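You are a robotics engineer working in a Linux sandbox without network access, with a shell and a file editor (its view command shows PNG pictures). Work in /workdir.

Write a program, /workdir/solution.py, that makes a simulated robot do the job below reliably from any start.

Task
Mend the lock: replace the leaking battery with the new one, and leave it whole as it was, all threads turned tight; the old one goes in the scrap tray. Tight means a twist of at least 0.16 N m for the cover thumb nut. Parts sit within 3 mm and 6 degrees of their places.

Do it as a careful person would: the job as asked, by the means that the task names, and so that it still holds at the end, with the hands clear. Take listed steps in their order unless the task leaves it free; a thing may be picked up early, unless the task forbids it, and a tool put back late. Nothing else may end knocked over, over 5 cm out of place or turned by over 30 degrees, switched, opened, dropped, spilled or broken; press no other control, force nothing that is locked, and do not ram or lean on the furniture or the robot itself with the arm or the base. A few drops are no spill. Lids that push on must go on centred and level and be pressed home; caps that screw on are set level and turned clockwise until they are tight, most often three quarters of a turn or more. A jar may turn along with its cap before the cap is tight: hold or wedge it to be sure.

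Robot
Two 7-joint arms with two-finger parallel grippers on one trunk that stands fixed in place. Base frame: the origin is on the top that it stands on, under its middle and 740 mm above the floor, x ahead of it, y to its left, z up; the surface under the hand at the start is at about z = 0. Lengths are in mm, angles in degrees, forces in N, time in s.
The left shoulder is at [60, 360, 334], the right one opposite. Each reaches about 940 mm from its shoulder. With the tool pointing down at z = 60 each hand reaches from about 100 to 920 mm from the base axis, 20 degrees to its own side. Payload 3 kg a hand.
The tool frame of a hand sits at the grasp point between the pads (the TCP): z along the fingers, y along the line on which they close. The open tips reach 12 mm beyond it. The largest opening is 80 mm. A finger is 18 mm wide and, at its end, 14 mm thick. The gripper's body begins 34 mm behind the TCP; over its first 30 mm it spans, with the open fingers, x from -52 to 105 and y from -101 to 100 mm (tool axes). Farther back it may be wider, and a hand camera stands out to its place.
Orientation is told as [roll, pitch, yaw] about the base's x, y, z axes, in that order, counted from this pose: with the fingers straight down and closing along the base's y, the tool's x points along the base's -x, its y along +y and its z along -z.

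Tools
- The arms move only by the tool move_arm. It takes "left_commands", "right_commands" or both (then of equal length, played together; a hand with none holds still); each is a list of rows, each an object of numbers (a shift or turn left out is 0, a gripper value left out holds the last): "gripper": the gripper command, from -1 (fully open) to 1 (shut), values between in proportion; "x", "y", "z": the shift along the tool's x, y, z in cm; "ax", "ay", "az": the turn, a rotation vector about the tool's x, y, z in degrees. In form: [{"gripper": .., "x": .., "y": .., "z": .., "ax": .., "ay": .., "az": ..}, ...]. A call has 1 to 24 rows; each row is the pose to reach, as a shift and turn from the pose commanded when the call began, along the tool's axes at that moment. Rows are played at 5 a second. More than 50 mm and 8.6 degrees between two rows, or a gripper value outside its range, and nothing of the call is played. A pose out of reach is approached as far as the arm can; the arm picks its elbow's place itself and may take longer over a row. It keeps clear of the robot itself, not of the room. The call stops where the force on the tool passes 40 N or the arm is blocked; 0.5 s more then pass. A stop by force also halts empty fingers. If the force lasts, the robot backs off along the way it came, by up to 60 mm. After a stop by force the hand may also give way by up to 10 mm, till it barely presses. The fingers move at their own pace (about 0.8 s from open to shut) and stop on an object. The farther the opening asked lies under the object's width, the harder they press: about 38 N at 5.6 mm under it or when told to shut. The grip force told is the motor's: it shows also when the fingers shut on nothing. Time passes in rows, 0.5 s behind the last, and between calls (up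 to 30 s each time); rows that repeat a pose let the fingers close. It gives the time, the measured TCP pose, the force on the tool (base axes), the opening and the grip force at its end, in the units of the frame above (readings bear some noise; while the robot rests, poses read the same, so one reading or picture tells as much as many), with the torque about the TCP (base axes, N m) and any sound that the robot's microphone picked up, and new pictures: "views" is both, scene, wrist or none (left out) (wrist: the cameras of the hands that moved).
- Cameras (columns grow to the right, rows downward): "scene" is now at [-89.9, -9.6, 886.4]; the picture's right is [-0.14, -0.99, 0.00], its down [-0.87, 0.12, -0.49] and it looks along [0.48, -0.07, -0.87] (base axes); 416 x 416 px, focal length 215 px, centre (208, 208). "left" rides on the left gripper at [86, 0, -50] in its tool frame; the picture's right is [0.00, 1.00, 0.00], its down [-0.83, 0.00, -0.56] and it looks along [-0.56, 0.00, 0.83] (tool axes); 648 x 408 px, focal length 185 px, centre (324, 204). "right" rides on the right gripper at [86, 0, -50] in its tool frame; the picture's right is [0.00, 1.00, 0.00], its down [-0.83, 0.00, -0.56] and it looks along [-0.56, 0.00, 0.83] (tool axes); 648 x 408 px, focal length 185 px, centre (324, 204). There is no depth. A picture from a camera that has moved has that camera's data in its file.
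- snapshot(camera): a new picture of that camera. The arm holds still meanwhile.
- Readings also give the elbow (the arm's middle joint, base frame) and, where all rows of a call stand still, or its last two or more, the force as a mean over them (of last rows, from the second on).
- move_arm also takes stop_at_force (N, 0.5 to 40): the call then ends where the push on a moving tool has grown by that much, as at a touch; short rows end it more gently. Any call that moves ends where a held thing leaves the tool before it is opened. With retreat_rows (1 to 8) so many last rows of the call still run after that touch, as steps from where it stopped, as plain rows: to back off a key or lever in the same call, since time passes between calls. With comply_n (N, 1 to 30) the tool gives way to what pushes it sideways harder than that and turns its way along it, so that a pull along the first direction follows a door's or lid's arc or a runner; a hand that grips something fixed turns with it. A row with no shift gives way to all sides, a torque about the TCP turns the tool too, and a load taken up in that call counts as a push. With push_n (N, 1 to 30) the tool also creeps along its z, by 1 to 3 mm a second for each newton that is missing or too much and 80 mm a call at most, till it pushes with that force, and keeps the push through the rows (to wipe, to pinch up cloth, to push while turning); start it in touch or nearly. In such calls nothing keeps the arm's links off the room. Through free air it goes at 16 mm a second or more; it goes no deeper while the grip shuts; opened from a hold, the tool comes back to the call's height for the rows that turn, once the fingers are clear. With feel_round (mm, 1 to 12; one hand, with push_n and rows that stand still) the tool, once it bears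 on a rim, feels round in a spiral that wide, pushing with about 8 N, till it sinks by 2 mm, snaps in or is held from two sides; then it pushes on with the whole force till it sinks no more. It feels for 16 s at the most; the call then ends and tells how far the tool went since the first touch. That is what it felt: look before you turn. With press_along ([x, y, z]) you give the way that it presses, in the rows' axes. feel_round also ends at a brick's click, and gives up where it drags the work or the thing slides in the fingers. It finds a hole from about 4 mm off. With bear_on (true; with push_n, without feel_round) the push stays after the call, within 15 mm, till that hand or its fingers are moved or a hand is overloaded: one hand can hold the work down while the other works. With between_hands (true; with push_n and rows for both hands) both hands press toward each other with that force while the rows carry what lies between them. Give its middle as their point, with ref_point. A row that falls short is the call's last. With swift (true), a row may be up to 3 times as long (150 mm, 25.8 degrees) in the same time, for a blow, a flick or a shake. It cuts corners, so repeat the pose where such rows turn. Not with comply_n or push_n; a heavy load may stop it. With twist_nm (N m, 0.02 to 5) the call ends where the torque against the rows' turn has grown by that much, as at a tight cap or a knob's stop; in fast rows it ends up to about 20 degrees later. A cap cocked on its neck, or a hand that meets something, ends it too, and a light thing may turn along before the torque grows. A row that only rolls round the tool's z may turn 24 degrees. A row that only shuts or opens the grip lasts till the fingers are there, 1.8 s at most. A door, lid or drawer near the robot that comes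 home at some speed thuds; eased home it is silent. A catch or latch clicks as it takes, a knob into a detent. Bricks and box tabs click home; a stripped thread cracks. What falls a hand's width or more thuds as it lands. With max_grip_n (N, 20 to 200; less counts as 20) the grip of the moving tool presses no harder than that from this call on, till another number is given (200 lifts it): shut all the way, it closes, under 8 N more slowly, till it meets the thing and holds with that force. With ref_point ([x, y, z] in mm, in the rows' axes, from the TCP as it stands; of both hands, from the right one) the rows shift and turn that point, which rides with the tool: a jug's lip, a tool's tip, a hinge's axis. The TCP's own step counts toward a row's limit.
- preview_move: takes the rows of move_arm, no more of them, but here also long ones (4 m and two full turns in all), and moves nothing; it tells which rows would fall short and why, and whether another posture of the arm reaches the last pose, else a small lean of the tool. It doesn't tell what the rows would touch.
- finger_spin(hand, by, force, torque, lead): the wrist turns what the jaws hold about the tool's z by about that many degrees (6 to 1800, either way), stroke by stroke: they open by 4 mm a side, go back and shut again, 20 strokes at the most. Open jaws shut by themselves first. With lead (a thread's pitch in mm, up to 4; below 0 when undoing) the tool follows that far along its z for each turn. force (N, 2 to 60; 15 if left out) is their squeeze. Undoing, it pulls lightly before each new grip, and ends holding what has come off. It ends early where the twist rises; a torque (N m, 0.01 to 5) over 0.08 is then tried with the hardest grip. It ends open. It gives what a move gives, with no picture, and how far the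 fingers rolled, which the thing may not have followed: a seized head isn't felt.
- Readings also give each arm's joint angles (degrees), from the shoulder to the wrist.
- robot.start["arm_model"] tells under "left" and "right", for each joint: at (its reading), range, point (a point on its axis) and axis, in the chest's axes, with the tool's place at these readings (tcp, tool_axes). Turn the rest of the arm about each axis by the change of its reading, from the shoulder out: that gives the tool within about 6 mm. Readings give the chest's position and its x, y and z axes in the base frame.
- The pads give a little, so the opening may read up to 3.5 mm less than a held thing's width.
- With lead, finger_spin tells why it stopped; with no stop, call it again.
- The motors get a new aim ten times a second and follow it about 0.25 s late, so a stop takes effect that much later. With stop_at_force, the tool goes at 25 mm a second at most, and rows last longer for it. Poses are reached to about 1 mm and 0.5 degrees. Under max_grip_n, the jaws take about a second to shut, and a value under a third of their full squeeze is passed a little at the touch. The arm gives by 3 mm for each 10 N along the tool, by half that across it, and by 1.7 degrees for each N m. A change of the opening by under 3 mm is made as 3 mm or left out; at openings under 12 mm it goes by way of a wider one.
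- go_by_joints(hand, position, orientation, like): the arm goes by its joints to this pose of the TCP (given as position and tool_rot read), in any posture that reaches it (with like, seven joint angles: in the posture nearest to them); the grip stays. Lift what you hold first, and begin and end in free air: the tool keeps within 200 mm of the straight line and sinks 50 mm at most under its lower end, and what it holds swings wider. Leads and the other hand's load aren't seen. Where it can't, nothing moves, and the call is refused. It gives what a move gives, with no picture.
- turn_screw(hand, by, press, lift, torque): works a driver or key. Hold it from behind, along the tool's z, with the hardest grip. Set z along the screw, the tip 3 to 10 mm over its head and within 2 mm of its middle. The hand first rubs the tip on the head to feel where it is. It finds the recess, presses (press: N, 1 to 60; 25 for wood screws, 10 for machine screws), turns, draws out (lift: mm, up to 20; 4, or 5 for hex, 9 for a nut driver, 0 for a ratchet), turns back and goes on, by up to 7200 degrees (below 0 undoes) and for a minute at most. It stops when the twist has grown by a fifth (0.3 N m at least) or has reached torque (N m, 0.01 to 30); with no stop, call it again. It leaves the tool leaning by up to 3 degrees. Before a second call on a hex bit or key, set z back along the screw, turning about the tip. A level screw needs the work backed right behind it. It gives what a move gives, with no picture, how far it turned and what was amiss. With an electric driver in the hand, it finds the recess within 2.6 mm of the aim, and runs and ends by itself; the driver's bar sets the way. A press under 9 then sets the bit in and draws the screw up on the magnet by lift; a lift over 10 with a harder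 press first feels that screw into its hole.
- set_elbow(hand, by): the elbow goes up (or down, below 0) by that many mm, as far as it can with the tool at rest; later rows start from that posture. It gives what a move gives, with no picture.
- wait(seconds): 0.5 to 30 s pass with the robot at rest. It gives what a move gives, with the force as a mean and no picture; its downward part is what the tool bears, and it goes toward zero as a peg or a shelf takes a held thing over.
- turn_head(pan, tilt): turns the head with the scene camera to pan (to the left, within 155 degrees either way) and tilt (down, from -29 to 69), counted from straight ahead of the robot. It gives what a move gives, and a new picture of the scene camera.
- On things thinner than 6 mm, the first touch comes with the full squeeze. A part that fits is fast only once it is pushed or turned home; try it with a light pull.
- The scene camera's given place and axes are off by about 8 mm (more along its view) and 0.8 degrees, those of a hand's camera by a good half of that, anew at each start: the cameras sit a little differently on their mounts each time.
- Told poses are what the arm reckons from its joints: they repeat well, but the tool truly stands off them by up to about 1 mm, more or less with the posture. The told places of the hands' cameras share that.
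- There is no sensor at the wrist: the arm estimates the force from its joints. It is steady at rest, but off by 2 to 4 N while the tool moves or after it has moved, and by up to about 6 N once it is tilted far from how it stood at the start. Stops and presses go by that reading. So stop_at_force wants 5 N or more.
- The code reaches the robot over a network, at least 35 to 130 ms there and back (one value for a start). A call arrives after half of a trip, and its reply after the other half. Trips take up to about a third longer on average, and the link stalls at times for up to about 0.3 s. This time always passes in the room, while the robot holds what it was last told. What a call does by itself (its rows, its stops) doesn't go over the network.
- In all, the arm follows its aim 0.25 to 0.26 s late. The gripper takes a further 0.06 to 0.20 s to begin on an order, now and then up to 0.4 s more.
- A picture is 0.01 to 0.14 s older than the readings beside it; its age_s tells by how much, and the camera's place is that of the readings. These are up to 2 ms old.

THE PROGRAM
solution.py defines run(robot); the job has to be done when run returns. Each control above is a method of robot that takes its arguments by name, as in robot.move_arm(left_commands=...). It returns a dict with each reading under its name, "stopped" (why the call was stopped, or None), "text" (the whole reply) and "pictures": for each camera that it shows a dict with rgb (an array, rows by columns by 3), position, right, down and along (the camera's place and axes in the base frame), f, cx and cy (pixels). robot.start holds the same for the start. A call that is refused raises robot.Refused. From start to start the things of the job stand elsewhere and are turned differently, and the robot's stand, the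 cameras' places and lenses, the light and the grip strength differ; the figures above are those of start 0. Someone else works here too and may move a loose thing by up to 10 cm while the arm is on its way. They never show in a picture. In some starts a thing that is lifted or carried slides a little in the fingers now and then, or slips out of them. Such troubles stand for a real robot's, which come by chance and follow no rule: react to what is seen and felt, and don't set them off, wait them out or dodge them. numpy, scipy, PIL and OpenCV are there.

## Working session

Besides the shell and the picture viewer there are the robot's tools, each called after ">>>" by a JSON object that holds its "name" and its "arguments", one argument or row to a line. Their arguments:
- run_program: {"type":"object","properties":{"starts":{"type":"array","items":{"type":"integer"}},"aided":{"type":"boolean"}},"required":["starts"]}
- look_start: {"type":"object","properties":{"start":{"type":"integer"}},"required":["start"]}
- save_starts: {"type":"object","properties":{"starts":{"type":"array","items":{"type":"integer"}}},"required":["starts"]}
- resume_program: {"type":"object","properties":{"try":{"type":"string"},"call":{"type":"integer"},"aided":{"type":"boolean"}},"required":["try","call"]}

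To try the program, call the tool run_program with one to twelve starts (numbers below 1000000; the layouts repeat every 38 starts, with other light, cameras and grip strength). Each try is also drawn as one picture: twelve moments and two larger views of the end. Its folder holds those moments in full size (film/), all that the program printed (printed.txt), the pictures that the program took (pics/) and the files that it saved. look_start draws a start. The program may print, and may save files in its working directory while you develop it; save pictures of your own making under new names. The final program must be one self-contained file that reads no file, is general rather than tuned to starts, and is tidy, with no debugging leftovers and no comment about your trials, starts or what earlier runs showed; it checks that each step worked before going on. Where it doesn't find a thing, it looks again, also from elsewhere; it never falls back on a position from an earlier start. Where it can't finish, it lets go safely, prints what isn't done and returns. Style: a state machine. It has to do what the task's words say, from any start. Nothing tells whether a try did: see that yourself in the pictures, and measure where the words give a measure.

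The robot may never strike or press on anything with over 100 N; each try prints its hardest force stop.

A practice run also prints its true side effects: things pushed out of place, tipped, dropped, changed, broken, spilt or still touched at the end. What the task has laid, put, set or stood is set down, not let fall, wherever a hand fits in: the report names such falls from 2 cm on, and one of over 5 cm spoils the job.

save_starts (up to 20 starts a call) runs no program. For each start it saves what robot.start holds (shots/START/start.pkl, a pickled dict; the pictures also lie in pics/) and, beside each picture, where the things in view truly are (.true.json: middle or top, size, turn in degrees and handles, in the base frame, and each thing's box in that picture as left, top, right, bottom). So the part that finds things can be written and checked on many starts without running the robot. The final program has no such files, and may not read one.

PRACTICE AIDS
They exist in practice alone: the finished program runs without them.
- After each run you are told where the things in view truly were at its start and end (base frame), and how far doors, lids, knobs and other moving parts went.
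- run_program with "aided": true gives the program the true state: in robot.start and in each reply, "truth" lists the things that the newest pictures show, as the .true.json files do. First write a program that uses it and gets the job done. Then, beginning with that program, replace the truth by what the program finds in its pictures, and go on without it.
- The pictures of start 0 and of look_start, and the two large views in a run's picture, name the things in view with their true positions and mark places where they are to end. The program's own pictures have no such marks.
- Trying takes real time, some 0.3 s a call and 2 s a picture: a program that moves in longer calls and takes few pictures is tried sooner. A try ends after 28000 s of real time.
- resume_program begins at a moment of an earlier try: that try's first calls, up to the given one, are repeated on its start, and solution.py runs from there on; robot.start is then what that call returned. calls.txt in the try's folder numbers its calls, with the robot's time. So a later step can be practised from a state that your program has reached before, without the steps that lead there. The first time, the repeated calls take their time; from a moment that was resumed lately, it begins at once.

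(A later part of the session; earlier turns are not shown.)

```bash
cd /workdir && cat src/d_arm.py
```

```text
# ---------------------------------------------------------------- moving

def eased(length, speed):
    """The shares of a way that are done after each row, with a gentle start and stop."""
    for count in itertools.count(1):
        rising = 14.0 * (np.arange(count) + 0.6)
        steps = np.minimum(speed, np.minimum(rising, rising[::-1]))
        if steps.sum() >= length:
            return np.cumsum(steps) / steps.sum()


class Arm:
    """One arm and its camera. aim is the pose that it is commanded to, pose the measured one."""
    SPAN = (250.0, 695.0)       # from the shoulder to the wrist, with the elbow well inside its range
    LOWEST = 185.0              # the wrist's height at which the forearm clears the lock
    HOVER = 70.0                # how far over a part the hand stops to look
    WRIST = (-157.0, 68.0)      # the last joint's range, well inside its ends
    PARKED = ((500, 420, 420), [50, -28, -48, 124, -20, 78, 8])
    READY = ((480, 300, 330), [5, -10, 0, 138, 0, 53, 0])
    GIVE = 0.36                 # along the tool, in mm for each N

    def __init__(self, robot, side):
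        self.robot, self.side = robot, side
        self.sign = 1.0 if side == "left" else -1.0
        self.shoulder = np.array([60.0, 360.0 * self.sign, 334.0])
        self.mount, self.heard = None, ""
        self.read(robot.start)
        self.aim = self.pose

    def read(self, reply):
        self.opening, self.joints = reply[self.side + "_opening"], reply[self.side + "_joint angles"]
        self.pose = self.wound(np.r_[reply[self.side + "_position"], reply[self.side + "_tool_rot"]], self.joints[6])
        self.heard += " ".join(re.findall("heard:.*", reply["text"]))
        return reply

    def polar(self, position):
        x, y = position[..., 0] - self.shoulder[0], position[..., 1] - self.shoulder[1]
        return np.hypot(x, y), np.degrees(np.arctan2(y, x))

    def wrist(self, pose):
        """About where the last joint stands at a pose."""
        return self.sign * (pose[..., 5] - self.polar(pose)[1])

    def strain(self, pose):
        return abs(self.wrist(pose) - sum(self.WRIST) / 2)

    def stretch(self, tool, shifts=np.zeros(3)):
        """For a tool frame, at each of many shifts: 0 well within reach, 300 at about its near, far or low end."""
        axis, excess = tool[:3, 2], []
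        for length in (207, 207 + self.HOVER):
            top = shifts + tool[:3, 3] - length * axis - self.shoulder
            outward = (top * [1, 1, 0]) @ (np.eye(3) - np.outer(axis, axis))
            wrist = top - 88 * outward / np.linalg.norm(outward, axis=-1, keepdims=True)
            span, height = np.linalg.norm(wrist, axis=-1), wrist[..., 2] + self.shoulder[2]
            excess += [10 * (self.SPAN[0] - span), 15 * (span - self.SPAN[1]), 12 * (self.LOWEST - height)]
        return np.max(excess, 0).clip(0)

    def effort(self, tool, shifts):
        """Like stretch, but with the end of the last joint's range too."""
        azimuth = self.polar(shifts + tool[:3, 3])[1]
        strain = np.abs(wrap(self.sign * (tool_pose(tool)[5] - azimuth) - np.mean(self.WRIST)))
        return np.maximum(self.stretch(tool, shifts), 6 * (strain - 95))

    def wound(self, pose, wrist=sum(WRIST) / 2):
        """The same pose, with the yaw that brings the last joint nearest to an angle."""
        return shifted(pose, yaw=self.sign * 360.0 * np.round((wrist - self.wrist(pose)) / 360.0))

    def pose_at(self, tool):
        return self.wound(tool_pose(tool))

    def sweep(self, goal, count, bulge=0.0):
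        """Poses from the aim to a goal, round the shoulder."""
        shares = np.linspace(0, 1, count)
        poses = self.aim + np.outer(shares, goal - self.aim)
        radius, azimuth = (first + shares * (last - first) for first, last in zip(*map(self.polar, (self.aim, goal))))
        radius, azimuth = radius + bulge * np.sin(np.pi * shares), np.radians(azimuth)
        poses[:, :2] = self.shoulder[:2] + radius[:, None] * np.c_[np.cos(azimuth), np.sin(azimuth)]
        return poses

    def rows(self, poses):
        here, rows = inverse(tool_frame(self.aim)), []
        for pose in poses:
            step = here @ tool_frame(pose)
            spin, expected = Rotation.from_matrix(step[:3, :3]).as_rotvec(degrees=True), self.aim[5] - pose[5]
            if abs(expected) > 150 and spin[2] * expected < 0:
                spin *= 1 - 360.0 / np.linalg.norm(spin)
            rows.append(dict(zip(("x", "y", "z", "ax", "ay", "az"), map(float, np.r_[step[:3, 3] / 10, spin]))))
        return rows

    def misses(self, poses):
        """The indices of those poses, taken in turn, that are out of reach."""
        text = self.robot.preview_move(**{self.side + "_commands": self.rows(poses)})["text"]
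        return [int(row) - 1 for rows in re.findall(r"fall short: row ([\d, ]+)", text)
                for row in re.findall(r"\d+", rows)]

    def reaches(self, pose, hover=HOVER):
        """Tells whether the arm can come down to a pose from that far behind it."""
        above = backed(pose, hover)
        way = self.sweep(above, 7)[1:]
        way[:, 2] = max(250.0, above[2])
        return max(self.misses([*way, above, pose]), default=0) < len(way)

    def play(self, poses, openings=(), **options):
        """Plays a row for each pose; returns why the call ended early, or None."""
        rows, start = self.rows(poses), self.aim
        for index, opening in dict(openings).items():
            rows[index]["gripper"] = float(np.clip(1 - opening / 40, -1, 1))
        reply = self.read(self.robot.move_arm(**{self.side + "_commands": rows}, **options))
        ended = reply["stopped"] or ("out of reach" if "out of reach" in reply["text"] else None)
        way = poses[-1] - start
        if "on the row's line" in reply["text"] and np.linalg.norm(way[:3]) > 0.5:
            self.aim = start + way * np.dot(self.pose[:3] - start[:3], way[:3]) / np.dot(way[:3], way[:3])
        else:
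            self.aim = self.pose if ended else poses[-1]
        if "left the tool" in reply["text"]:
            raise Trouble("it slipped out of the fingers")
        return ended

    def follow(self, path, speed, opening=None, **options):
        """Moves through the poses of a path, by speed mm a row at most; returns why it ended early, or None."""
        path = np.vstack([self.aim, path])
        legs = np.diff(path, axis=0)
        lengths = np.maximum(np.linalg.norm(legs[:, :3], axis=1), np.linalg.norm(legs[:, 3:], axis=1) * speed / 7.8)
        marks = np.r_[0, np.cumsum(lengths + 1e-6)]
        calls = int(np.ceil(len(eased(marks[-1], speed)) / 21))
        for call in range(calls):
            stations = (call + eased(marks[-1] / calls, speed)) * marks[-1] / calls
            poses = np.array([np.interp(stations, marks, column) for column in path.T]).T
            ended = self.play(poses, {} if opening is None else {0: opening}, **options)
            if ended:
                return ended
        return None

    def strays(self):
        off = np.abs(self.pose - self.aim)
        return off[:3].max() > 1.2 or off[3:].max() > 0.7

    def go(self, *path, speed=40.0, opening=None):
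        """Moves through free air and comes to rest at the path's end."""
        ended = self.follow(path, speed, opening)
        if not ended and self.strays():
            self.wait()
        if (self.strays() or ended == "out of reach") and np.abs(self.pose - path[-1]).max() < 25:
            self.aim = self.pose
            ended = self.follow(path[-1], 15.0)
        if ended:
            raise Trouble(f"the {self.side} arm stopped: {ended}")

    def back_off(self):
        """Backs along the tool; where the robot's own body is in the way, it goes ahead too."""
        try:
            self.go(backed(self.aim, self.HOVER), speed=25)
        except Trouble:
            self.go(backed(self.aim, self.HOVER) + [50, 0, 0, 0, 0, 0], speed=25)

    def touch(self, goal, slack=0.0, force=8.0):
        """Moves slowly toward a goal; tells whether it met something. Farther than slack from it, it makes sure."""
        for _ in range(3):
            before = self.pose
            ended = self.follow(goal, 4.0, stop_at_force=force)
            if ended == "out of reach":
                raise Trouble(f"the {self.side} arm stopped: {ended}")
            if not ended or abs(self.pose[2] - goal[2]) < slack or abs(self.pose[2] - before[2]) < 1:
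                break
        return bool(ended)

    def feel(self, width):
        """Presses lightly and feels round until what it holds sinks in."""
        self.play([self.aim] * 3, push_n=10, feel_round=width)
        self.aim = self.pose

    def press(self, force):
        """Presses down on what it touches, and eases off again."""
        self.play([shifted(self.aim, -force * self.GIVE * share) for share in (0.3, 0.6, 0.8, 1, 1, 1, 1, 0.5, 0.05)])

    def grip(self, opening, **options):
        self.play([self.aim], {0: opening}, **options)

    def wait(self):
        self.read(self.robot.wait(seconds=0.5))

    def posture(self, posture):
        (x, y, z), joints = posture
        self.read(self.robot.go_by_joints(hand=self.side, position=[x, y * self.sign, z], orientation=[0, 0, 0],
                                          like=joints))
        self.aim = self.pose

    def look(self):
        picture = self.robot.snapshot(camera=self.side)["pictures"][self.side]
        hand = Shape(*HAND[:2], *fingers(self.opening)), tool_frame(self.pose)
        return View(picture, np.eye(4) if self.mount is None else self.mount, [hand])

    def roll_range(self):
        """The lowest and the highest yaw to which the hand can roll where it is."""
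        ends = []
        for wrist in self.WRIST:
            span = self.sign * (wrist - self.wrist(self.aim))
            yaws = np.linspace(0, span, min(int(abs(span) / 10) + 2, 24))
            missed = self.misses([shifted(self.aim, yaw=yaw) for yaw in yaws])
            ends.append(self.aim[5] + (yaws[max(missed[0] - 1, 0)] - 5 * np.sign(span) if missed else span))
        return min(ends), max(ends)

    def roll_rows(self, start, yaw):
        return [shifted(start, yaw=step) for step in
                np.linspace(0, yaw - start[5], int(abs(yaw - start[5]) / 23) + 2)[1:]]
```

```bash
cd /workdir && cat src/e_room.py
```

```text
# ---------------------------------------------------------------- the room

class Room:
    """What is known of the things: it finds them in views, and plans on a map of their heights."""
    TABLE = ((60, 700), (-640, 480))
    PARKING = ((80, 640), (-450, 470))
    WALL = 670.0
    CORNER, CELL, CELLS = np.array([-150.0, -800.0]), 5.0, np.array([200, 300])

    def __init__(self):
        self.parts = make_parts()
        *self.outer, self.old, self.new = self.parts
        self.cover = next(part for part in self.outer if part.name == "cover")
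        self.nuts = [part for part in self.outer if part.fastening == "thread"]
        self.lock = Thing("lock", Shape(*BLOCK.prisms, *WORKS.prisms), [(BLOCK, "wood"), (BLOCK_TOP, None)], 360)
        self.tray = Thing("scrap tray", TRAY, [(TRAY_OUTSIDE, "red")])
        self.leaflet = Thing("leaflet", LEAFLET, [(PAGE, "print")], 360)
        self.shunned = []           # (shape, frame) where nothing is to be laid
        self.in_way = None          # a part that has to be laid elsewhere before another can be taken
        self.pillars = self.heights([(PILLARS, np.eye(4))], 15)

    def next_move(self):
        """The part that is to be moved next, or None, and where it goes. The new battery is laid ready first."""
        if self.in_way:
            return self.in_way, "table"
        if self.old.place != "tray":
            part = next((part for part in (self.new, *self.outer) if part.place != "table"), self.old)
            return part, "tray" if part is self.old else "table"
        stack = [self.new, *self.outer[::-1]]
        return next((part for part in stack if not (part.place == "lock" and part.fast)), None), "lock"

    def pose(self, thing):
        if thing.place != "lock":
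            return thing.pose
        return None if self.lock.pose is None else self.lock.pose @ thing.seat

    def solids(self, *without):
        things = [thing for thing in (self.lock, self.tray, self.leaflet, *self.parts) if thing not in without]
        return [(thing.shape, self.pose(thing)) for thing in things if self.pose(thing) is not None]

    # ---- finding things in views

    def seated_looks(self, parts):
        return [(part.looks[0][0].placed(part.seat[0, 3], part.seat[2, 3]), part.looks[0][1])
                for part in parts if part.place == "lock"]

    def looks(self, thing):
        """The outlines to which a thing is fitted. The lock adds its nuts."""
        return thing.looks + (self.seated_looks(self.nuts) if thing is self.lock else [])

    def marks(self, thing, rest=UPRIGHT):
        """The patches by which a thing is known. The lock adds its outer parts or what they cover."""
        looks = thing.looks
        if thing is self.lock:
            looks = looks + self.seated_looks(self.outer) + [(CIRCUIT, "green")] * (self.cover.place != "lock")
        return [Crust()] if thing is self.old else [Patch(shape, colour, rest) for shape, colour in looks if colour]

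    def rate(self, thing, views, pose):
        """How sure it is, from 0 to 1, that the views show a thing at a frame."""
        self.blind(views, thing)
        colouring = likeness(views, self.marks(thing, thing.rest(pose)), pose[None])[0]
        sheen = 0.3 * (thing.looks[0][1] == "black")
        return agreement(views, self.looks(thing), pose) * ramp(colouring, -sheen, 0.3)

    def blind(self, views, thing):
        """Lets all else that is known hide what lies behind it in the views."""
        without = [thing] + [nut for nut in self.nuts if thing is self.lock and nut.place == "lock"]
        blinds = self.solids(*without) + [(PILLARS, np.eye(4))]
        if thing is self.lock and thing.pose is not None:
            blinds.append((WORKS, thing.pose))
        for view in views:
            view.blinds = blinds

    def hidden(self, thing, view):
        """Tells whether too little of a thing shows in a view to judge by."""
        self.blind([view], thing)
        shown = sum(view.outline(shape, self.pose(thing))[0].sum() for shape, _ in self.looks(thing))
        return shown < (50 if thing is self.lock else 20)

    def survey(self, view):
        """Takes the rough places of the things not yet seen from a picture of the whole table."""
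        for thing, rest, yaws, least in ((self.lock, UPRIGHT, (-180, 180), 0.24),
                                         (self.leaflet, PAGE_REST, (-130, -50), 0.5),
                                         (self.tray, UPRIGHT, (0, 180), 0.7), (self.new, flat(z=8), (0, 180), 0.5)):
            if thing.pose is None:
                self.blind([view], thing)
                hits = search([view], self.marks(thing), [rest], self.TABLE, yaws)
                if hits and hits[0][0] > least:
                    thing.pose = hits[0][1] @ inverse(rest)
                    self.shunned += [(BOARD, thing.pose)] * (thing is self.new)

    def around(self, centre, radius):
        return [(max(middle - radius, low), min(middle + radius, high))
                for middle, (low, high) in zip(centre, self.TABLE)]

    def candidates(self, thing, views, area, known, rest=UPRIGHT):
        """The likely frames of a thing that lies in a given way: its known one, a part's seat, the best in an area."""
        thing.pose, marks = None, self.marks(thing, rest)
        self.blind(views, thing)
        rests = [flat(z=z) @ rest for z in ((3, 22, 42, 72) if thing in self.parts else (0,))]
        yaws = (0, thing.period if rest is UPRIGHT else max(thing.period, 180))
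        poses = [pose for _, pose in search(views, marks, rests, area, yaws, 4)]
        if thing in self.parts:
            hits = sorted((climb(views, marks, pose, (4, 4, 5, 7, 7, 4)) for pose in poses), key=lambda hit: -hit[0])
            poses = [pose for _, pose in hits]
        if rest is UPRIGHT:
            poses = [known, self.lock.pose @ thing.seat if thing in self.parts else None] + poses
        twins = [self.pose(nut) for nut in self.nuts if thing in self.nuts and nut is not thing]
        return [pose for pose in poses if pose is not None and all(distance(pose, twin) > 15 for twin in twins)]

    def best(self, thing, known, fits):
        """Of (score, frame, ...) the best, or Nones. A thing has rather not moved, nor turned end for end."""
        def merit(found):
            return found[0] - (0 if known is None else
                               0.1 * (distance(found[1], known) > 6) + 0.1 * (angle(found[1], known) > 90))

        thing.pose, found = known, max(fits, key=merit, default=(0, None, None))
        return found[1:] if found[0] > 0.5 else (None, None)

    def calibrate(self, views, area):
        """Fits the lock and the camera's mount to views from all round it; returns both frames, or Nones."""
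        lock, known, cameras, fits = self.lock, self.lock.pose, [view.camera for view in views], []
        for lock.pose in self.candidates(lock, views, area, known)[:3 * (len(views) > 1)]:
            for view, camera in zip(views, cameras):
                view.camera = camera
            mount = np.eye(4)
            for rounds in (rounds_for(self.looks(lock), (20, 12, 6))[:3], rounds_for(self.looks(lock), (4, 3))):
                self.blind(views, lock)
                lock.pose, change = fit(views, rounds, lock.pose, (20, 20, 0, 0, 0, 5), mount_doubt=(8, 8, 8, 1, 1, 1))
                mount = mount @ change
            fits.append((self.rate(lock, views, lock.pose), lock.pose, mount))
        return self.best(lock, known, fits)

    def recognise(self, thing, views, area):
        """Looks for a thing in an area, in any slight tilt, and then toppled; returns its frame, or None."""
        known, fits = thing.pose, []
        doubt = (10, 10, 15, 12, 12, 8) if thing in self.parts else (15, 15, 0, 0, 0, 8)
        for rest in thing.guises:
            for thing.pose in self.candidates(thing, views, area, known, rest)[:7 if rest is UPRIGHT else 4]:
                for reaches in ((12, 8), (4, 2)):
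                    self.blind(views, thing)
                    thing.pose = refine(views, self.looks(thing), thing.pose, doubt, reaches)
                if thing not in self.parts or not self.buried(thing):
                    fits.append((self.rate(thing, views, thing.pose), thing.pose))
            if any(score > 0.9 for score, _ in fits):
                break
        return self.best(thing, known, fits)[0]

    def buried(self, part):
        """Tells whether a part's frame would put it into the table or into the lock's block."""
        ground = self.heights([(Shape(box(280, 90, 0, 36)), self.lock.pose)], 0)
        return self.depth(ground, apply(part.pose, part.shape.filling)) > 10

    def way_round(self, thing, pose, views):
        """Of the frames that give a thing the same outline, the one that its label, socket or last frame tell."""
        if thing is self.new:
            return min((pose, pose @ flat(yaw=180)), key=lambda each: sum(
                view.sample(view.saturation, apply(each, LABEL)).mean() for view in views))
        turns = 0 if thing.pose is None else round(wrap(heading(thing.pose) - heading(pose)) / thing.period)
        return pose @ flat(yaw=thing.period * turns)

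    def settle(self, thing, pose, views):
        """Enters a thing that was found at a frame: which way round it is and what it lies on."""
        pose = self.way_round(thing, pose, views)
        thing.pose, thing.place, ground = pose, "loose", pose @ inverse(thing.rest(pose))
        if thing not in self.parts or (abs(ground[2, 3]) < 3.5 and tilt(ground) < 6):
            thing.lay(pose)
        elif thing is self.old and np.all(np.abs(apply(inverse(self.tray.pose), pose[:3, 3])) < (35, 35, 12)):
            thing.place = "tray"
        elif self.seated(thing, pose):
            thing.place = "lock"
        if thing in self.parts:
            thing.fast &= thing.place == "lock"

    def seated(self, part, pose):
        off = inverse(self.lock.pose @ part.seat) @ pose
        turned = 0 if part in self.nuts else abs(wrap(heading(off), part.period))
        return np.linalg.norm(off[:3, 3]) < 3 and max(turned, tilt(off)) < 5

    def refit(self, thing, view):
        doubt = 2 if thing is self.lock else 5
        self.blind([view], thing)
        pose = refine([view], self.looks(thing), self.pose(thing), (doubt, doubt, 0, 0, 0, doubt * (thing.period > 45)))
        return self.rate(thing, [view], pose), pose

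    def follow_up(self, thing, view):
        """Makes the frames of a thing and of what it is in more exact from a close view, or finds them astray."""
        base = {"lock": self.lock, "tray": self.tray}.get(thing.place)
        for each in (base, thing)[base is None:]:
            if self.hidden(each, view):
                continue
            score, pose = self.refit(each, view)
            if score < 0.4 or (each.place == "lock" and distance(pose, self.pose(each)) > 4):
                thing.pose = self.pose(thing)
                thing.place = each.place = "astray"
                raise Trouble(f"the {each.name} is not where it should be")
            each.pose = pose

    def glance(self, view, without):
        """Checks the other things on the table that are in plain view; tells whether any has been moved."""
        moved = False
        for thing in (self.tray, *self.parts):
            if thing.place != "table" or thing is without or distance(view.camera, thing.pose) > 300:
                continue
            self.blind([view], thing)
            if (view.shows(apply(thing.pose, thing.shape.filling)).mean() > 0.7
                    and self.rate(thing, [view], thing.pose) < 0.5 and self.refit(thing, view)[0] < 0.35):
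                hits = search([view], self.marks(thing), [UPRIGHT], self.around(thing.pose[:2, 3], 160), (0, thing.period))
                thing.pose, thing.place, moved = hits[0][1] if hits else thing.pose, "astray", True
        return moved

    # ---- planning

    def heights(self, solids, margin):
        grid = np.zeros(self.CELLS, np.float32)
        prisms = [apply(pose, corners) for shape, pose in solids for corners in shape.corners]
        for corners in sorted(prisms, key=lambda corners: corners[:, 2].max()):
            cells = np.rint((corners[:, :2] - self.CORNER) / self.CELL).astype(np.int32)
            cv2.fillConvexPoly(grid, cv2.convexHull(cells[:, ::-1].copy()), float(corners[:, 2].max()))
        size = 2 * round(margin / self.CELL) + 1
        return cv2.dilate(grid, cv2.getStructuringElement(cv2.MORPH_ELLIPSE, (size, size)))

    def height_at(self, grid, points):
        cells = np.clip(np.rint((points[..., :2] - self.CORNER) / self.CELL), 0, self.CELLS - 1).astype(int)
        return grid[cells[..., 0], cells[..., 1]]

    def depth(self, grid, points):
        """How deep the points of a body lie under the map at the most."""
        return (self.height_at(grid, points) - points[..., 2]).max(-1)

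    def crowding(self, points):
        """How far the points of a body reach into the room that the wall and the robot's pillars need."""
        gaps = np.linalg.norm(points[:, None, :2] - [(0, 0), (60, 360), (60, -360)], axis=2) - (55, 100, 100)
        return max(0, -gaps.min(), points[:, 0].max() - self.WALL)

    def hindrance(self, part, hand):
        """Another loose part that is in the way of the points of a hand, or None."""
        return next((other for other in self.parts if other is not part and other.place in ("table", "loose")
                     and self.depth(self.heights([(other.shape, other.pose)], 0), hand) > 4), None)

    def cleared(self, pose):
        """The pose, raised as far as the open hand needs."""
        points = apply(tool_frame(pose), hand_points(80))
        return shifted(pose, max(self.depth(self.heights(self.solids(), 20), points) + 20, 0))

    def routes(self, arm, goal, opening, part, held, sag, lowest):
        """Paths to a goal, the best first. They pass over what is in the way, and else keep to the lowest height."""
        grid, paths = self.heights(self.solids(part), 15).clip(lowest - 15 - sag), []
        load = np.zeros((1, 3)) if part is None else apply(held, part.shape.filling) + [0, 0, sag]
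        body, way = np.r_[load, hand_points(opening)], np.abs(goal - arm.aim)
        length = np.linalg.norm(way[:2])
        for bulge in (0, 50, -50, 100, -100, 160, -160)[:7 if length > 80 else 1]:
            path = arm.sweep(goal, int((length + abs(bulge) + 2 * way[3:].max()) / 10) + 2, bulge)
            points = np.array([apply(tool_frame(pose), body) for pose in path])
            needed = path[:, 2] + self.depth(grid, points) + 15
            needed = np.maximum(needed, 0 if part else min(arm.aim[2], goal[2]))
            needed[[0, -1]] = np.maximum(needed[[0, -1]], [arm.aim[2], goal[2]])
            apart = np.abs(np.subtract.outer(*[np.arange(len(path))] * 2))
            path[:, 2] = (needed - 15 * np.maximum(apart - 1, 0)).max(1)
            barred = self.height_at(self.pillars, points[:, :len(load)]).any() or points[..., 0].max() > self.WALL
            stretch = max(arm.stretch(tool_frame(pose)) for pose in path)
            paths.append((path[:, 2].mean() + 0.06 * abs(bulge) + stretch / 3 + 1000 * barred, np.vstack([path, goal])))
        return [path for _, path in sorted(paths, key=lambda pair: pair[0])]

    def claims(self, part, arm):
        """The room that is kept for the fingers beside what is taken before a part, and for the cover."""
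        later = self.parts[self.parts.index(part) + 1:]
        claims = [(other, other.pose) for other in self.parts
                  if other.place == "loose" or (other.place == "table" and other in later)]
        if part is not self.cover and self.cover.place == "lock":
            claims += [(self.cover, spot) for spot in self.spots(self.cover, *[(arm, self.cover.grip)] * 2)[:1]]
        return [solid for other, pose in claims for solid in (
            (other.shape, pose), (Shape(box(30, other.opening + 60, 0, 40)), levelled(pose @ other.grip)))]

    def spots(self, part, layer, taker, rest=UPRIGHT, opening=0):
        """Free places on the table to lay a part and to take it again, each by an (arm, grip); the best first."""
        start, found = self.pose(part) @ inverse(rest), []
        solids = self.solids(part) + self.shunned + self.claims(part, taker[0])
        pillars = self.heights([(PILLARS, np.eye(4))], 40)
        grids = {margin: np.maximum(self.heights(solids, margin), pillars) for margin in (5, 10, 20, 35)}
        spots = lattice(*(np.arange(*span, 15) for span in self.PARKING), [0])
        spots = spots[self.height_at(grids[5], spots) == 0]
        hand = hand_points(round(max(part.opening, opening)))
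        body = np.vstack([part.shape.filling] + [apply(grip, hand) for _, grip in (layer, taker)])
        for yaw in np.arange(-180, 180, 20):
            turned = flat(yaw=heading(start) + yaw) @ rest
            effort = sum(arm.effort(turned @ grip, spots) for arm, grip in (layer, taker))
            places, effort = spots[effort < 250], effort[effort < 250]
            points = places[:, None] + apply(turned, body)
            own, room = points[:, :len(part.shape.filling), :2], np.zeros(len(places))
            free = ((own > np.min(self.PARKING, 1)) & (own < np.max(self.PARKING, 1))).all((1, 2))
            free &= (points[..., 0] < self.WALL).all(1)
            for margin, grid in grids.items():
                tops = self.height_at(grid, points[free])
                free[free] = ((tops == 0) | (tops < points[free][..., 2] - 4)).all(1)
                room += margin * free
            aside = places[:, 1] * (layer[0].sign + taker[0].sign)
            way = np.linalg.norm(places - start[:3, 3], axis=1)
            costs = (way - aside) / 4 + abs(yaw) / 2 + effort ** 2 / 100 - 5 * room + 1e6 * (room == 0)
            found += [(costs[i], frame(places[i]) @ turned) for i in np.argsort(costs)[:3] if room[i]]
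        return [spot for _, spot in sorted(found, key=lambda pair: pair[0])]
```

```bash
cd /workdir && cat src/f_job.py
```

```text
# ---------------------------------------------------------------- the job

class State(Enum):
    SURVEY = "park the arms and look over the table with the head"
    PLAN = "choose the next move and the arm for it"
    FIND = "look for a thing from all round"
    REACH = "go over the part and look at it"
    GRASP = "take hold of it"
    UNSCREW = "undo a nut"
    LIFT = "lift the part clear"
    LAY = "lay it on the table"
    DISCARD = "lay it in the scrap tray"
    SEAT = "put it in its place in the lock"
    FASTEN = "press it home or screw it tight"
    RELEASE = "let go and see that it is where it should be"
    RECOVER = "get clear after a trouble"
    GIVE_UP = "let go safely and say what is not done"
    DONE = "done"


@dataclass
class Grip:
    cost: float
    tool: np.ndarray            # the tool's frame in the part as that lies
    held: np.ndarray            # the part's frame in the tool once the fingers are shut
    width: float                # between the fingers then
    opening: float              # of the fingers on their way there
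    square: bool                # held so, the part can go into its place
    rest: np.ndarray            # the frame in which it is set on the table


class Job:
    LOOKOUTS = ((330, -100), (420, 250), (380, -400))
    CARRY = 46.0                # just over the loose parts, which someone may have moved

    def __init__(self, robot):
        self.robot, self.room, self.counts = robot, Room(), Counter()
        self.arms = Arm(robot, "left"), Arm(robot, "right")
        self.arm = self.taker = None                    # the arm at work, and the one that ends the move
        self.part = self.target = self.sought = None
        self.grip = None
        self.sight = 0.0                                # how well the part showed in the fingers before the lift
        self.sag = 0.0                                  # how far the part may hang lower than reckoned

    def run(self):
        state = State.SURVEY
        while state is not State.DONE:
            try:
                state = getattr(self, state.name.lower())()
            except (Trouble, self.robot.Refused) as trouble:
                print(f"{state.name} ({self.part.name if self.part else 'start'}): {trouble}")
                state = State.DONE if state is State.GIVE_UP else State.RECOVER
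            except Stuck:
                state = State.GIVE_UP

    # ---- states

    def survey(self):
        for arm in self.arms:
            arm.follow(np.r_[arm.aim[:2], max(arm.aim[2], 380), arm.aim[3:]], 45.0, 80)
            arm.posture(arm.PARKED)
        room = self.room
        for pan, down in (self.robot.start["head pan, tilt"], (0, 60), (-30, 60), (30, 60)):
            room.survey(View(self.robot.turn_head(pan=pan, tilt=down)["pictures"]["scene"]))
            if all(thing.pose is not None for thing in (room.lock, room.leaflet, room.tray, room.new)):
                break
        return State.PLAN

    def plan(self):
        room = self.room
        self.part, self.target = room.next_move()
        if self.part is None:
            self.use(None)
            print("The lock is whole with its new battery, and the old one lies in the scrap tray.")
            return State.DONE
        things = (room.lock, room.tray, self.part, *room.parts)
        self.sought = next((thing for thing in things if thing.place == "astray"), None)
        if self.sought:
            left, right = self.arms
            self.use(left if left.polar(self.lookout()[0])[0] < 680 else right)
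        else:
            self.taker = min(self.arms, key=self.cost_to_put)
            self.use(min(self.arms, key=self.cost_to_pick))
        if self.arm.mount is None:
            self.sought = room.lock
        return State.FIND if self.sought else State.REACH

    def find(self):
        thing, arm, room = self.sought, self.arm, self.room
        self.count(("searches", thing), 16)
        centre, height, radius = self.lookout()
        views, mount, area = self.look_round(centre, height), arm.mount, room.around(centre, radius)
        if mount is None:
            pose, mount = room.calibrate(views, area)
        else:
            pose = room.recognise(thing, views, area)
        self.counts["misses", thing] = self.counts["misses", thing] + 1 if pose is None else 0
        if pose is not None and height < 200 and np.linalg.norm(pose[:2, 3] - centre) < 110:
            arm.mount = mount
            room.settle(thing, pose, views)
        elif pose is not None:
            thing.pose = pose
        return State.PLAN

    def reach(self):
        part, room = self.part, self.room
        self.count(("picks", part, self.target), 12)
        self.grip = self.choose_grip()
        tool = room.pose(part) @ self.grip.tool
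        if part.place != "lock" and not room.in_way:
            room.in_way = room.hindrance(part, apply(tool, hand_points(round(self.grip.opening))))
            if room.in_way:
                return State.PLAN
        self.travel(backed(self.arm.pose_at(tool), Arm.HOVER), self.grip.opening)
        view = self.look()
        if room.glance(view, part):
            return State.PLAN
        room.follow_up(part, view)
        return State.GRASP

    def grasp(self):
        part, arm, grip, pose = self.part, self.arm, self.grip, self.room.pose(self.part)
        goal = arm.pose_at(pose @ grip.tool)
        arm.go(backed(goal, 36), speed=25)
        arm.touch(goal, slack=3)
        short = arm.pose[2] - goal[2]
        if short < 5:
            arm.grip(0, max_grip_n=200)
        if short >= 5 or not -5 < arm.opening - grip.width < (3 if grip.square else 22):
            self.miss("the fingers did not get it")
        grip.held = frame((0, 0, short)) @ grip.held
        on_stud = part.fastening == "thread" and distance(pose, self.room.lock.pose @ part.seat) < THREAD_LENGTH + 3
        return State.UNSCREW if on_stud else State.LIFT

    def unscrew(self):
        arm = self.arm
        top = (self.part.seat @ self.part.grip)[2, 3] + THREAD_LENGTH
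        for turns in (THREAD_TURNS + 0.8, 2, 2):
            self.spin(360 * turns, top, arm.roll_range())
            start = arm.aim
            if not arm.touch(shifted(start, 10), force=6):
                return State.LIFT
            arm.follow(start, 5.0)
        raise Trouble("the nut does not come off")

    def lift(self):
        part, arm = self.part, self.arm
        rise = part.lead_in + 8 if part.place == "lock" and part.fastening != "thread" else 10
        self.sight, self.sag = 0.0, 0.1 * part.shape.high[:2].max()
        view = self.look()
        if not self.room.hidden(part, view):
            self.sight = self.follow_slide(view)
            if self.sight < 0.4 and self.counts["missed", part] < 2:
                self.miss("it is not between the fingers as it should be")
        part.place, part.fast = "hand", False
        arm.go(shifted(arm.aim, rise), speed=25)
        if self.target == "table" or not self.grip.square or arm is not self.taker:
            return State.LAY
        return State.DISCARD if self.target == "tray" else State.SEAT

    def lay(self):
        part, grip, room = self.part, self.grip, self.room
        for taker in (self.taker, self.arm):
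            again = part.grip if self.suits(taker, part.grip) else flat(yaw=180) @ part.grip
            if part.rest(grip.rest) is not UPRIGHT:
                again = part.side_grip(part.rest(grip.rest), TUMBLE[0])[0]
            spots = room.spots(part, (self.arm, inverse(grip.held)), (taker, again), grip.rest, grip.width + 14)
            if spots:
                break
            self.counts["put", part, taker] += 1
        spot = self.reachable(None, spots[:20])
        view = self.approach(None, spot, self.CARRY)
        if room.glance(view, part):
            return State.LAY
        self.set_down(self.line_up(None, spot, self.CARRY, view))
        part.lay(part.pose)
        return State.RELEASE

    def discard(self):
        tray, height = self.room.tray, 40 + self.sag
        spot = self.reachable(tray, [flat(x, 0, TRAY_FLOOR, yaw + half_turn) for yaw in (0, 15, -15, 30, -30)
                                     for x in ((0, 12, -12) if abs(yaw) == 30 else (0,)) for half_turn in (0, 180)])
        self.set_down(self.line_up(tray, spot, height, self.approach(tray, spot, height)))
        self.part.place = "tray"
        return State.RELEASE

    def seat(self):
        part, arm, lock = self.part, self.arm, self.room.lock
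        seats, height = [part.seat], part.lead_in + 12
        if part.fastening == "thread":
            seats = sorted((part.seat @ flat(z=THREAD_LENGTH, yaw=yaw) for yaw in range(0, 360, 45)),
                           key=lambda seat: arm.strain(self.pose_for(lock, seat)))
            height -= THREAD_LENGTH
        seat = self.reachable(lock, seats)
        goal = self.line_up(lock, seat, height, self.approach(lock, seat, height))
        if not self.grip.square:
            return State.LAY
        arm.heard = ""
        arm.touch(shifted(goal, -5), slack=8)
        for width in (3, 4, 5):
            if arm.pose[2] - goal[2] > 3:
                arm.feel(width)
        if abs(arm.pose[2] - goal[2]) > 3:
            raise Trouble("it does not go into its place")
        return State.FASTEN

    def fasten(self):
        part, arm = self.part, self.arm
        part.place = "lock"
        if part.fastening == "thread":
            self.tighten()
        elif part.fastening == "snap":
            for force in (25, 30, 34):
                if "snap" not in arm.heard:
                    arm.press(force)
            if "snap" not in arm.heard:
                raise Trouble("it does not snap in")
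        part.fast = True
        return State.RELEASE

    def release(self):
        arm = self.arm
        arm.grip(min(arm.opening + (9 if self.part.place == "tray" else 14), 80))
        arm.back_off()
        self.counts["blocked"] = 0
        view = self.look()
        self.room.glance(view, self.part)
        self.room.follow_up(self.part, view)
        return State.PLAN

    def recover(self):
        self.count(("troubles", self.part, self.target), 8)
        part, arm = self.part, self.arm
        if arm is None:
            return State.SURVEY
        arm.wait()
        self.room.lock.place = "astray"
        if self.carries():
            part.pose = tool_frame(arm.pose) @ self.grip.held
            if arm.opening > 0.6 * self.grip.width:
                return State.LAY
            part.place = "astray"
        arm.grip(min(max(arm.opening + 10, part.opening), 80))
        arm.back_off()
        return State.PLAN

    def give_up(self):
        room, arm = self.room, self.arm
        undone = [part.name for part in room.outer if part.place != "lock"]
        print("The job is not done. The old battery is " + ("" if room.old.place == "tray" else "not ") +
              "in the scrap tray, the new one is " + ("" if room.new.place == "lock" else "not ") +
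              "in the lock. Not fitted or not fast: " + (", ".join(undone) or "nothing") + ".")
        if arm is not None:
            if self.carries():
                arm.touch(shifted(arm.aim, -arm.aim[2]))
                self.part.place = "astray"
            arm.grip(min(arm.opening + 14, 80))
            arm.back_off()
            self.use(None)
        return State.DONE

    # ---- choosing and moving the arms

    def count(self, key, limit):
        self.counts[key] += 1
        if self.counts[key] > limit:
            raise Stuck()

    def miss(self, words):
        self.counts["missed", self.part] += 1
        self.part.pose, self.part.place = self.room.pose(self.part), "astray"
        raise Trouble(words)

    def carries(self):
        return self.part is not None and self.part.place == "hand"

    def cost_to_put(self, arm):
        """How unfit an arm is to bring the part to where it belongs; the left one is rather taken."""
        room, part = self.room, self.part
        place = room.tray.pose if self.target == "tray" else room.lock.pose @ part.seat
        return arm.stretch(place @ part.grip) + 220 * (arm.side == "right") + 500 * self.counts["put", part, arm]

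    def cost_to_pick(self, arm):
        return self.grips(arm)[0].cost + 40 * (arm is not self.taker) + 150 * self.counts["pick", self.part, arm]

    def use(self, arm):
        """Parks the arm at work, if it is another one, and brings this one forward with its elbow upright."""
        if self.arm is not None and (arm is not self.arm or abs(arm.joints[2]) > 50):
            x, y, z = Arm.READY[0]
            self.travel(np.array([x, y * self.arm.sign, z, 0, 0, 0], float))
            self.arm.posture(Arm.READY if arm is self.arm else Arm.PARKED)
        if arm is not self.arm:
            self.arm = arm
            if arm is not None:
                arm.posture(Arm.READY)

    def travel(self, goal, opening=None):
        """Moves over the things to a goal; higher each time that something unseen has blocked the way."""
        arm, part = self.arm, self.part if self.carries() else None
        paths = self.room.routes(arm, goal, max(arm.opening, opening or 0), part, part and self.grip.held, self.sag,
                                 self.CARRY + 40 * min(self.counts["blocked"], 3))
        path = next((path for path in paths[:-1] if not arm.misses(path[::len(path) // 22 + 1])), paths[0])
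        try:
            arm.go(*path, speed=30 if part else 45, opening=opening)
        except Trouble as trouble:
            self.counts["blocked"] += "stopped in row" in str(trouble)
            raise
        if part and arm.opening < 0.6 * self.grip.width:
            raise Trouble("it slipped out of the fingers")

    # ---- looking

    def look(self):
        if self.carries():
            self.part.pose = tool_frame(self.arm.pose) @ self.grip.held
        return self.arm.look()

    def lookout(self):
        """Where to look for the thing sought, from what height and how far round: farther after each miss."""
        thing, lookouts = self.sought, [(np.array(spot, float), 280, 320) for spot in self.LOOKOUTS]
        if thing.pose is not None:
            centre = thing.pose[:2, 3]
            lookouts = [(centre, 170 if thing is self.room.lock else 130, 150), (centre, 250, 320)] + lookouts
        return lookouts[self.counts["misses", thing] % len(lookouts)]

    def look_round(self, centre, height):
        """Views of a place from three sides, heights and standpoints."""
        arm, views = self.arm, []
        stances = [(55, 0, -60), (-50, 45, 0), (-145, 10, 60)]
        for wrist, rise, aside in stances if arm.wrist(arm.aim) > -45 else stances[::-1]:
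            y = np.clip(centre[1], -420, 400) + aside * arm.sign
            nearest = arm.shoulder[0] + np.sqrt(max(350 ** 2 - (y - arm.shoulder[1]) ** 2, 140 ** 2))
            for x in np.clip(centre[0], nearest, 500) + np.array([0, 50, 100]):
                pose = np.array([x, y, height + rise, 0, 0, 0], float)
                pose = self.room.cleared(shifted(pose, yaw=arm.polar(pose)[1] + arm.sign * wrist))
                if arm.reaches(pose, 0):
                    self.travel(pose, 80)
                    views.append(self.look())
                    break
        if not views:
            self.counts["misses", self.sought] += 1
            raise Trouble("the hand can't get there to look")
        return views

    def see_held(self, view):
        """How sure it is that the part is between the fingers, and how it has shifted and swung there.

        Only a part that stands out far from the fingers shows a swing, or a shift along the tool's x.
        """
        part, held, tool, fits = self.part, self.grip.held, tool_frame(self.arm.pose), []
        reach = apply(held, part.shape.filling)[:, 0]
        shifts, swings = reach.min() < -35, np.abs(reach).max() > 35
        self.room.blind([view], part)
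        for drop, swing in ((0, 0), (4, 0), (0, 8), (0, -8))[:4 if swings else 2]:
            start = tool @ frame((0, 0, drop), turn(pitch=swing)) @ held
            pose = refine([view], part.looks, start, (4 * shifts, 1, 3, 1, 4 * swings, 1), (12, 6, 3), tool)
            change = inverse(tool) @ pose @ inverse(held)
            slide = np.r_[change[:3, 3], Rotation.from_matrix(change[:3, :3]).as_rotvec(degrees=True)]
            fits.append((self.room.rate(part, [view], pose), slide * [shifts, 0, 1, 0, swings, 0]))
        return max(fits, key=lambda pair: pair[0] - 0.01 * np.abs(pair[1]).max())

    def follow_slide(self, view):
        """Takes in how the part sits between the fingers now; returns how well it shows."""
        grip, (score, slide) = self.grip, self.see_held(view)
        if score < min(0.4, 0.6 * self.sight) or (score >= 0.4 and np.abs(slide).max() > 12):
            self.sag, grip.square = 0.6 * self.part.shape.high[:2].max(), False
        elif score >= 0.4:
            grip.held = twist(slide * (np.abs(slide) > (1, 0, 1.5, 0, 2, 0))) @ grip.held
            grip.square &= np.abs(slide).max() < 4.5
        return score

    # ---- handling

    def suits(self, arm, grip):
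        """Tells whether the wrist can turn the part, gripped so, the way that it has to end."""
        return (self.target == "tray" or self.part.fastening == "thread" or
                arm.strain(arm.pose_at(self.room.lock.pose @ self.part.seat @ grip)) < 140)

    def upright_grips(self, arm, pose):
        """Grips for a part that is the right way up. Out of the lock it may be taken at a slant or off its middle."""
        part, room, nut = self.part, self.room, self.part.fastening == "thread"
        slants, asides = [(0, 0, 1)], (0, 30, -30) if part is room.cover else (0,)
        if part.place != "lock":
            slants = itertools.product((0, 15, 30), (0, 20, -20, 35, -35), (1, 0.5, 0) if tilt(pose) > 3 else (1,))
            asides = (0, 20, -20) if part in (room.old, room.new) else asides
        for (lean, skew, roll), aside, yaw in itertools.product(slants, asides, range(0, 360, 45 if nut else 180)):
            plain = tool_pose(pose @ flat(aside, yaw=yaw) @ part.grip)
            tool = tool_frame(plain * [1, 1, 1, roll, 1, 1] + [0, 0, 0.11 * lean, 0, lean, skew])
            grip = flat(aside, 0, 0.11 * lean, 0 if nut else yaw) @ part.grip @ frame(rotation=turn(pitch=lean))
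            askew = abs(plain[3]) * (1 - roll)
            opening = min(part.opening + 0.6 * (abs(skew) + askew), 80)
            square = (lean == skew == 0 and (aside == 0 or part is room.cover) and part.place != "loose"
                      and self.suits(arm, grip))
            cost = lean + abs(skew) * (1.5 + part.shape.high[0] / 50) + askew ** 2 / 9 + abs(aside) / 3
            cost += 2 * room.crowding(apply(room.lock.pose @ part.seat @ grip, hand_points(round(opening))))
            cost += 8 * (yaw and not nut) + 30 * (not square)
            yield Grip(cost, inverse(pose) @ tool, inverse(grip), part.width, opening, square, UPRIGHT)

    def toppled_grips(self, arm, pose):
        """Grips that give a toppled part a quarter turn or else, from above, take it to where there is room for that."""
        part = self.part
        for rest, (pitch, yaw) in itertools.product(part.rests[1:], ((TUMBLE[0], 0), (0, 0), (0, 180))):
            if tilt(pose @ inverse(rest)) < tilt(pose @ inverse(part.rest(pose))) + 1:
                tool, width = part.side_grip(rest, pitch, yaw)
                after = part.shape.rested(turn(pitch=np.ptp(TUMBLE) * (pitch != 0)) @ rest[:3, :3])
                yield Grip(70 * (pitch == 0), tool, inverse(tool), width, width + 16, False, after)

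    def grips(self, arm):
        """The ways in which an arm may take the part; first the plain ones that are free and well in reach."""
        part, room, pose = self.part, self.room, self.room.pose(self.part)
        own = [room.lock] + [other for other in room.parts if other.place == "lock"] if part.place == "lock" else [part]
        grid, chance = room.heights(room.solids(*own), 5), np.random.default_rng(self.counts["picks", part, self.target])
        grips = list((self.upright_grips if part.rest(pose) is UPRIGHT else self.toppled_grips)(arm, pose))
        for grip in grips:
            tool = pose @ grip.tool
            hand, strain = apply(tool, hand_points(round(grip.opening))), arm.strain(arm.pose_at(tool))
            grip.cost += 5 * max(room.depth(grid, hand), 0) + 2 * room.crowding(hand)
            grip.cost += (arm.stretch(tool) / 35) ** 2 + 0.05 * strain + 500 * (strain > 150)
            grip.cost += 15 * self.counts["missed", part] * chance.random()
        return sorted(grips, key=lambda grip: grip.cost)

    def choose_grip(self):
        """The best grip that the arm reaches."""
        part, arm, pose = self.part, self.arm, self.room.pose(self.part)
        for grip in self.grips(arm)[:15]:
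            if grip.cost < 500 and arm.reaches(arm.pose_at(pose @ grip.tool)):
                return grip
        self.counts["pick", part, arm] += 1
        self.room.shunned.append((part.shape, pose))
        raise Trouble(f"the {arm.side} arm can't reach it")

    def pose_for(self, base, spot):
        """The tool's pose that puts the part at a spot on a thing or, with no thing, on the table."""
        return self.arm.pose_at((spot if base is None else base.pose @ spot) @ inverse(self.grip.held))

    def reachable(self, base, spots):
        for spot in spots:
            pose = self.pose_for(base, spot)
            if self.arm.strain(pose) < 150 and self.arm.reaches(pose):
                return spot
        self.counts["put", self.part, self.arm] += 1
        raise Trouble(f"the {self.arm.side} arm can't reach a place for it")

    def approach(self, base, spot, height):
        """Carries the part to a height over a spot; returns a view from there."""
        self.travel(shifted(self.pose_for(base, spot), height))
        return self.look()

    def line_up(self, base, spot, height, view):
        """Brings the part exactly over a spot by a view of both; returns the tool's pose at the spot."""
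        if base is not None:
            self.room.follow_up(base, view)
        self.follow_slide(view)
        goal = self.pose_for(base, spot)
        self.arm.go(shifted(goal, height), speed=15)
        return goal

    def set_down(self, goal):
        part, arm = self.part, self.arm
        for force in (8, 18):
            if arm.pose[2] - goal[2] > 4:
                arm.touch(shifted(goal, -10), slack=13, force=force)
        part.pose = tool_frame(arm.pose) @ self.grip.held
        if arm.pose[2] - goal[2] > 12 + self.sag / 2:
            self.room.shunned.append((part.shape, part.pose))
            raise Trouble("something is in the way")
        self.room.in_way = None
        for key in [("missed", part)] + [("pick", part, other) for other in self.arms]:
            del self.counts[key]

    def regrip_rows(self, start, yaw):
        """Rows that open the fingers and roll them back to a yaw; the second one takes the opening."""
        return [start, start] + self.arm.roll_rows(start, yaw)

    def spin(self, degrees, height, span):
        """Turns a nut stroke by stroke within a span of yaws, following its thread to a height; ends holding it."""
        arm, (first, last) = self.arm, span[::int(np.sign(degrees))]
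        arm.follow(arm.aim * [1, 1, 1, 0, 0, 1], 5.0)
        stops = 0
        while abs(degrees) > 1:
            start = arm.aim
            stroke = np.clip(last - start[5], -abs(degrees), abs(degrees))
            rows = [start] + arm.roll_rows(start, start[5] + stroke)
            rise = np.clip(height - start[2], -abs(stroke) / 360, abs(stroke) / 360)
            rows = [shifted(row, z) for row, z in zip(rows, np.linspace(0, rise, len(rows)))]
            openings = {0: 0}
            if abs(degrees - stroke) > 1:
                openings[len(rows) + 1] = self.part.width + 8
                rows += self.regrip_rows(rows[-1], first)
            ended = arm.play(rows, openings)
            if ended:
                stops += 1
                if stops > 2:
                    raise Trouble(f"the turning stopped: {ended}")
                stroke = arm.aim[5] - start[5] if arm.opening < self.part.width + 3 else stroke
                arm.follow(np.r_[start[:5], arm.aim[5]], 5.0)
            degrees -= stroke

    def tighten(self):
        """Runs the nut down, then turns on until its corners have twice pushed the fingers apart.

        The fingers ride over the corners at about twice the twist that is asked, far short of harm to the thread.
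        """
        arm, rises = self.arm, 0
        low, high = arm.roll_range()
        arm.grip(0, max_grip_n=30)
        self.spin(260 - 360 * THREAD_TURNS, (self.part.seat @ self.part.grip)[2, 3], (low, high))
        for _ in range(70):
            if arm.aim[5] - 15 < low:
                arm.play(self.regrip_rows(arm.aim, high), {1: self.part.width + 8})
                arm.grip(0)
            before = arm.opening
            arm.play([shifted(arm.aim, yaw=-15)])
            rises += arm.opening > before + 0.35
            if rises == 2:
                return
        raise Trouble("the nut does not get tight")


def run(robot):
    Job(robot).run()
```

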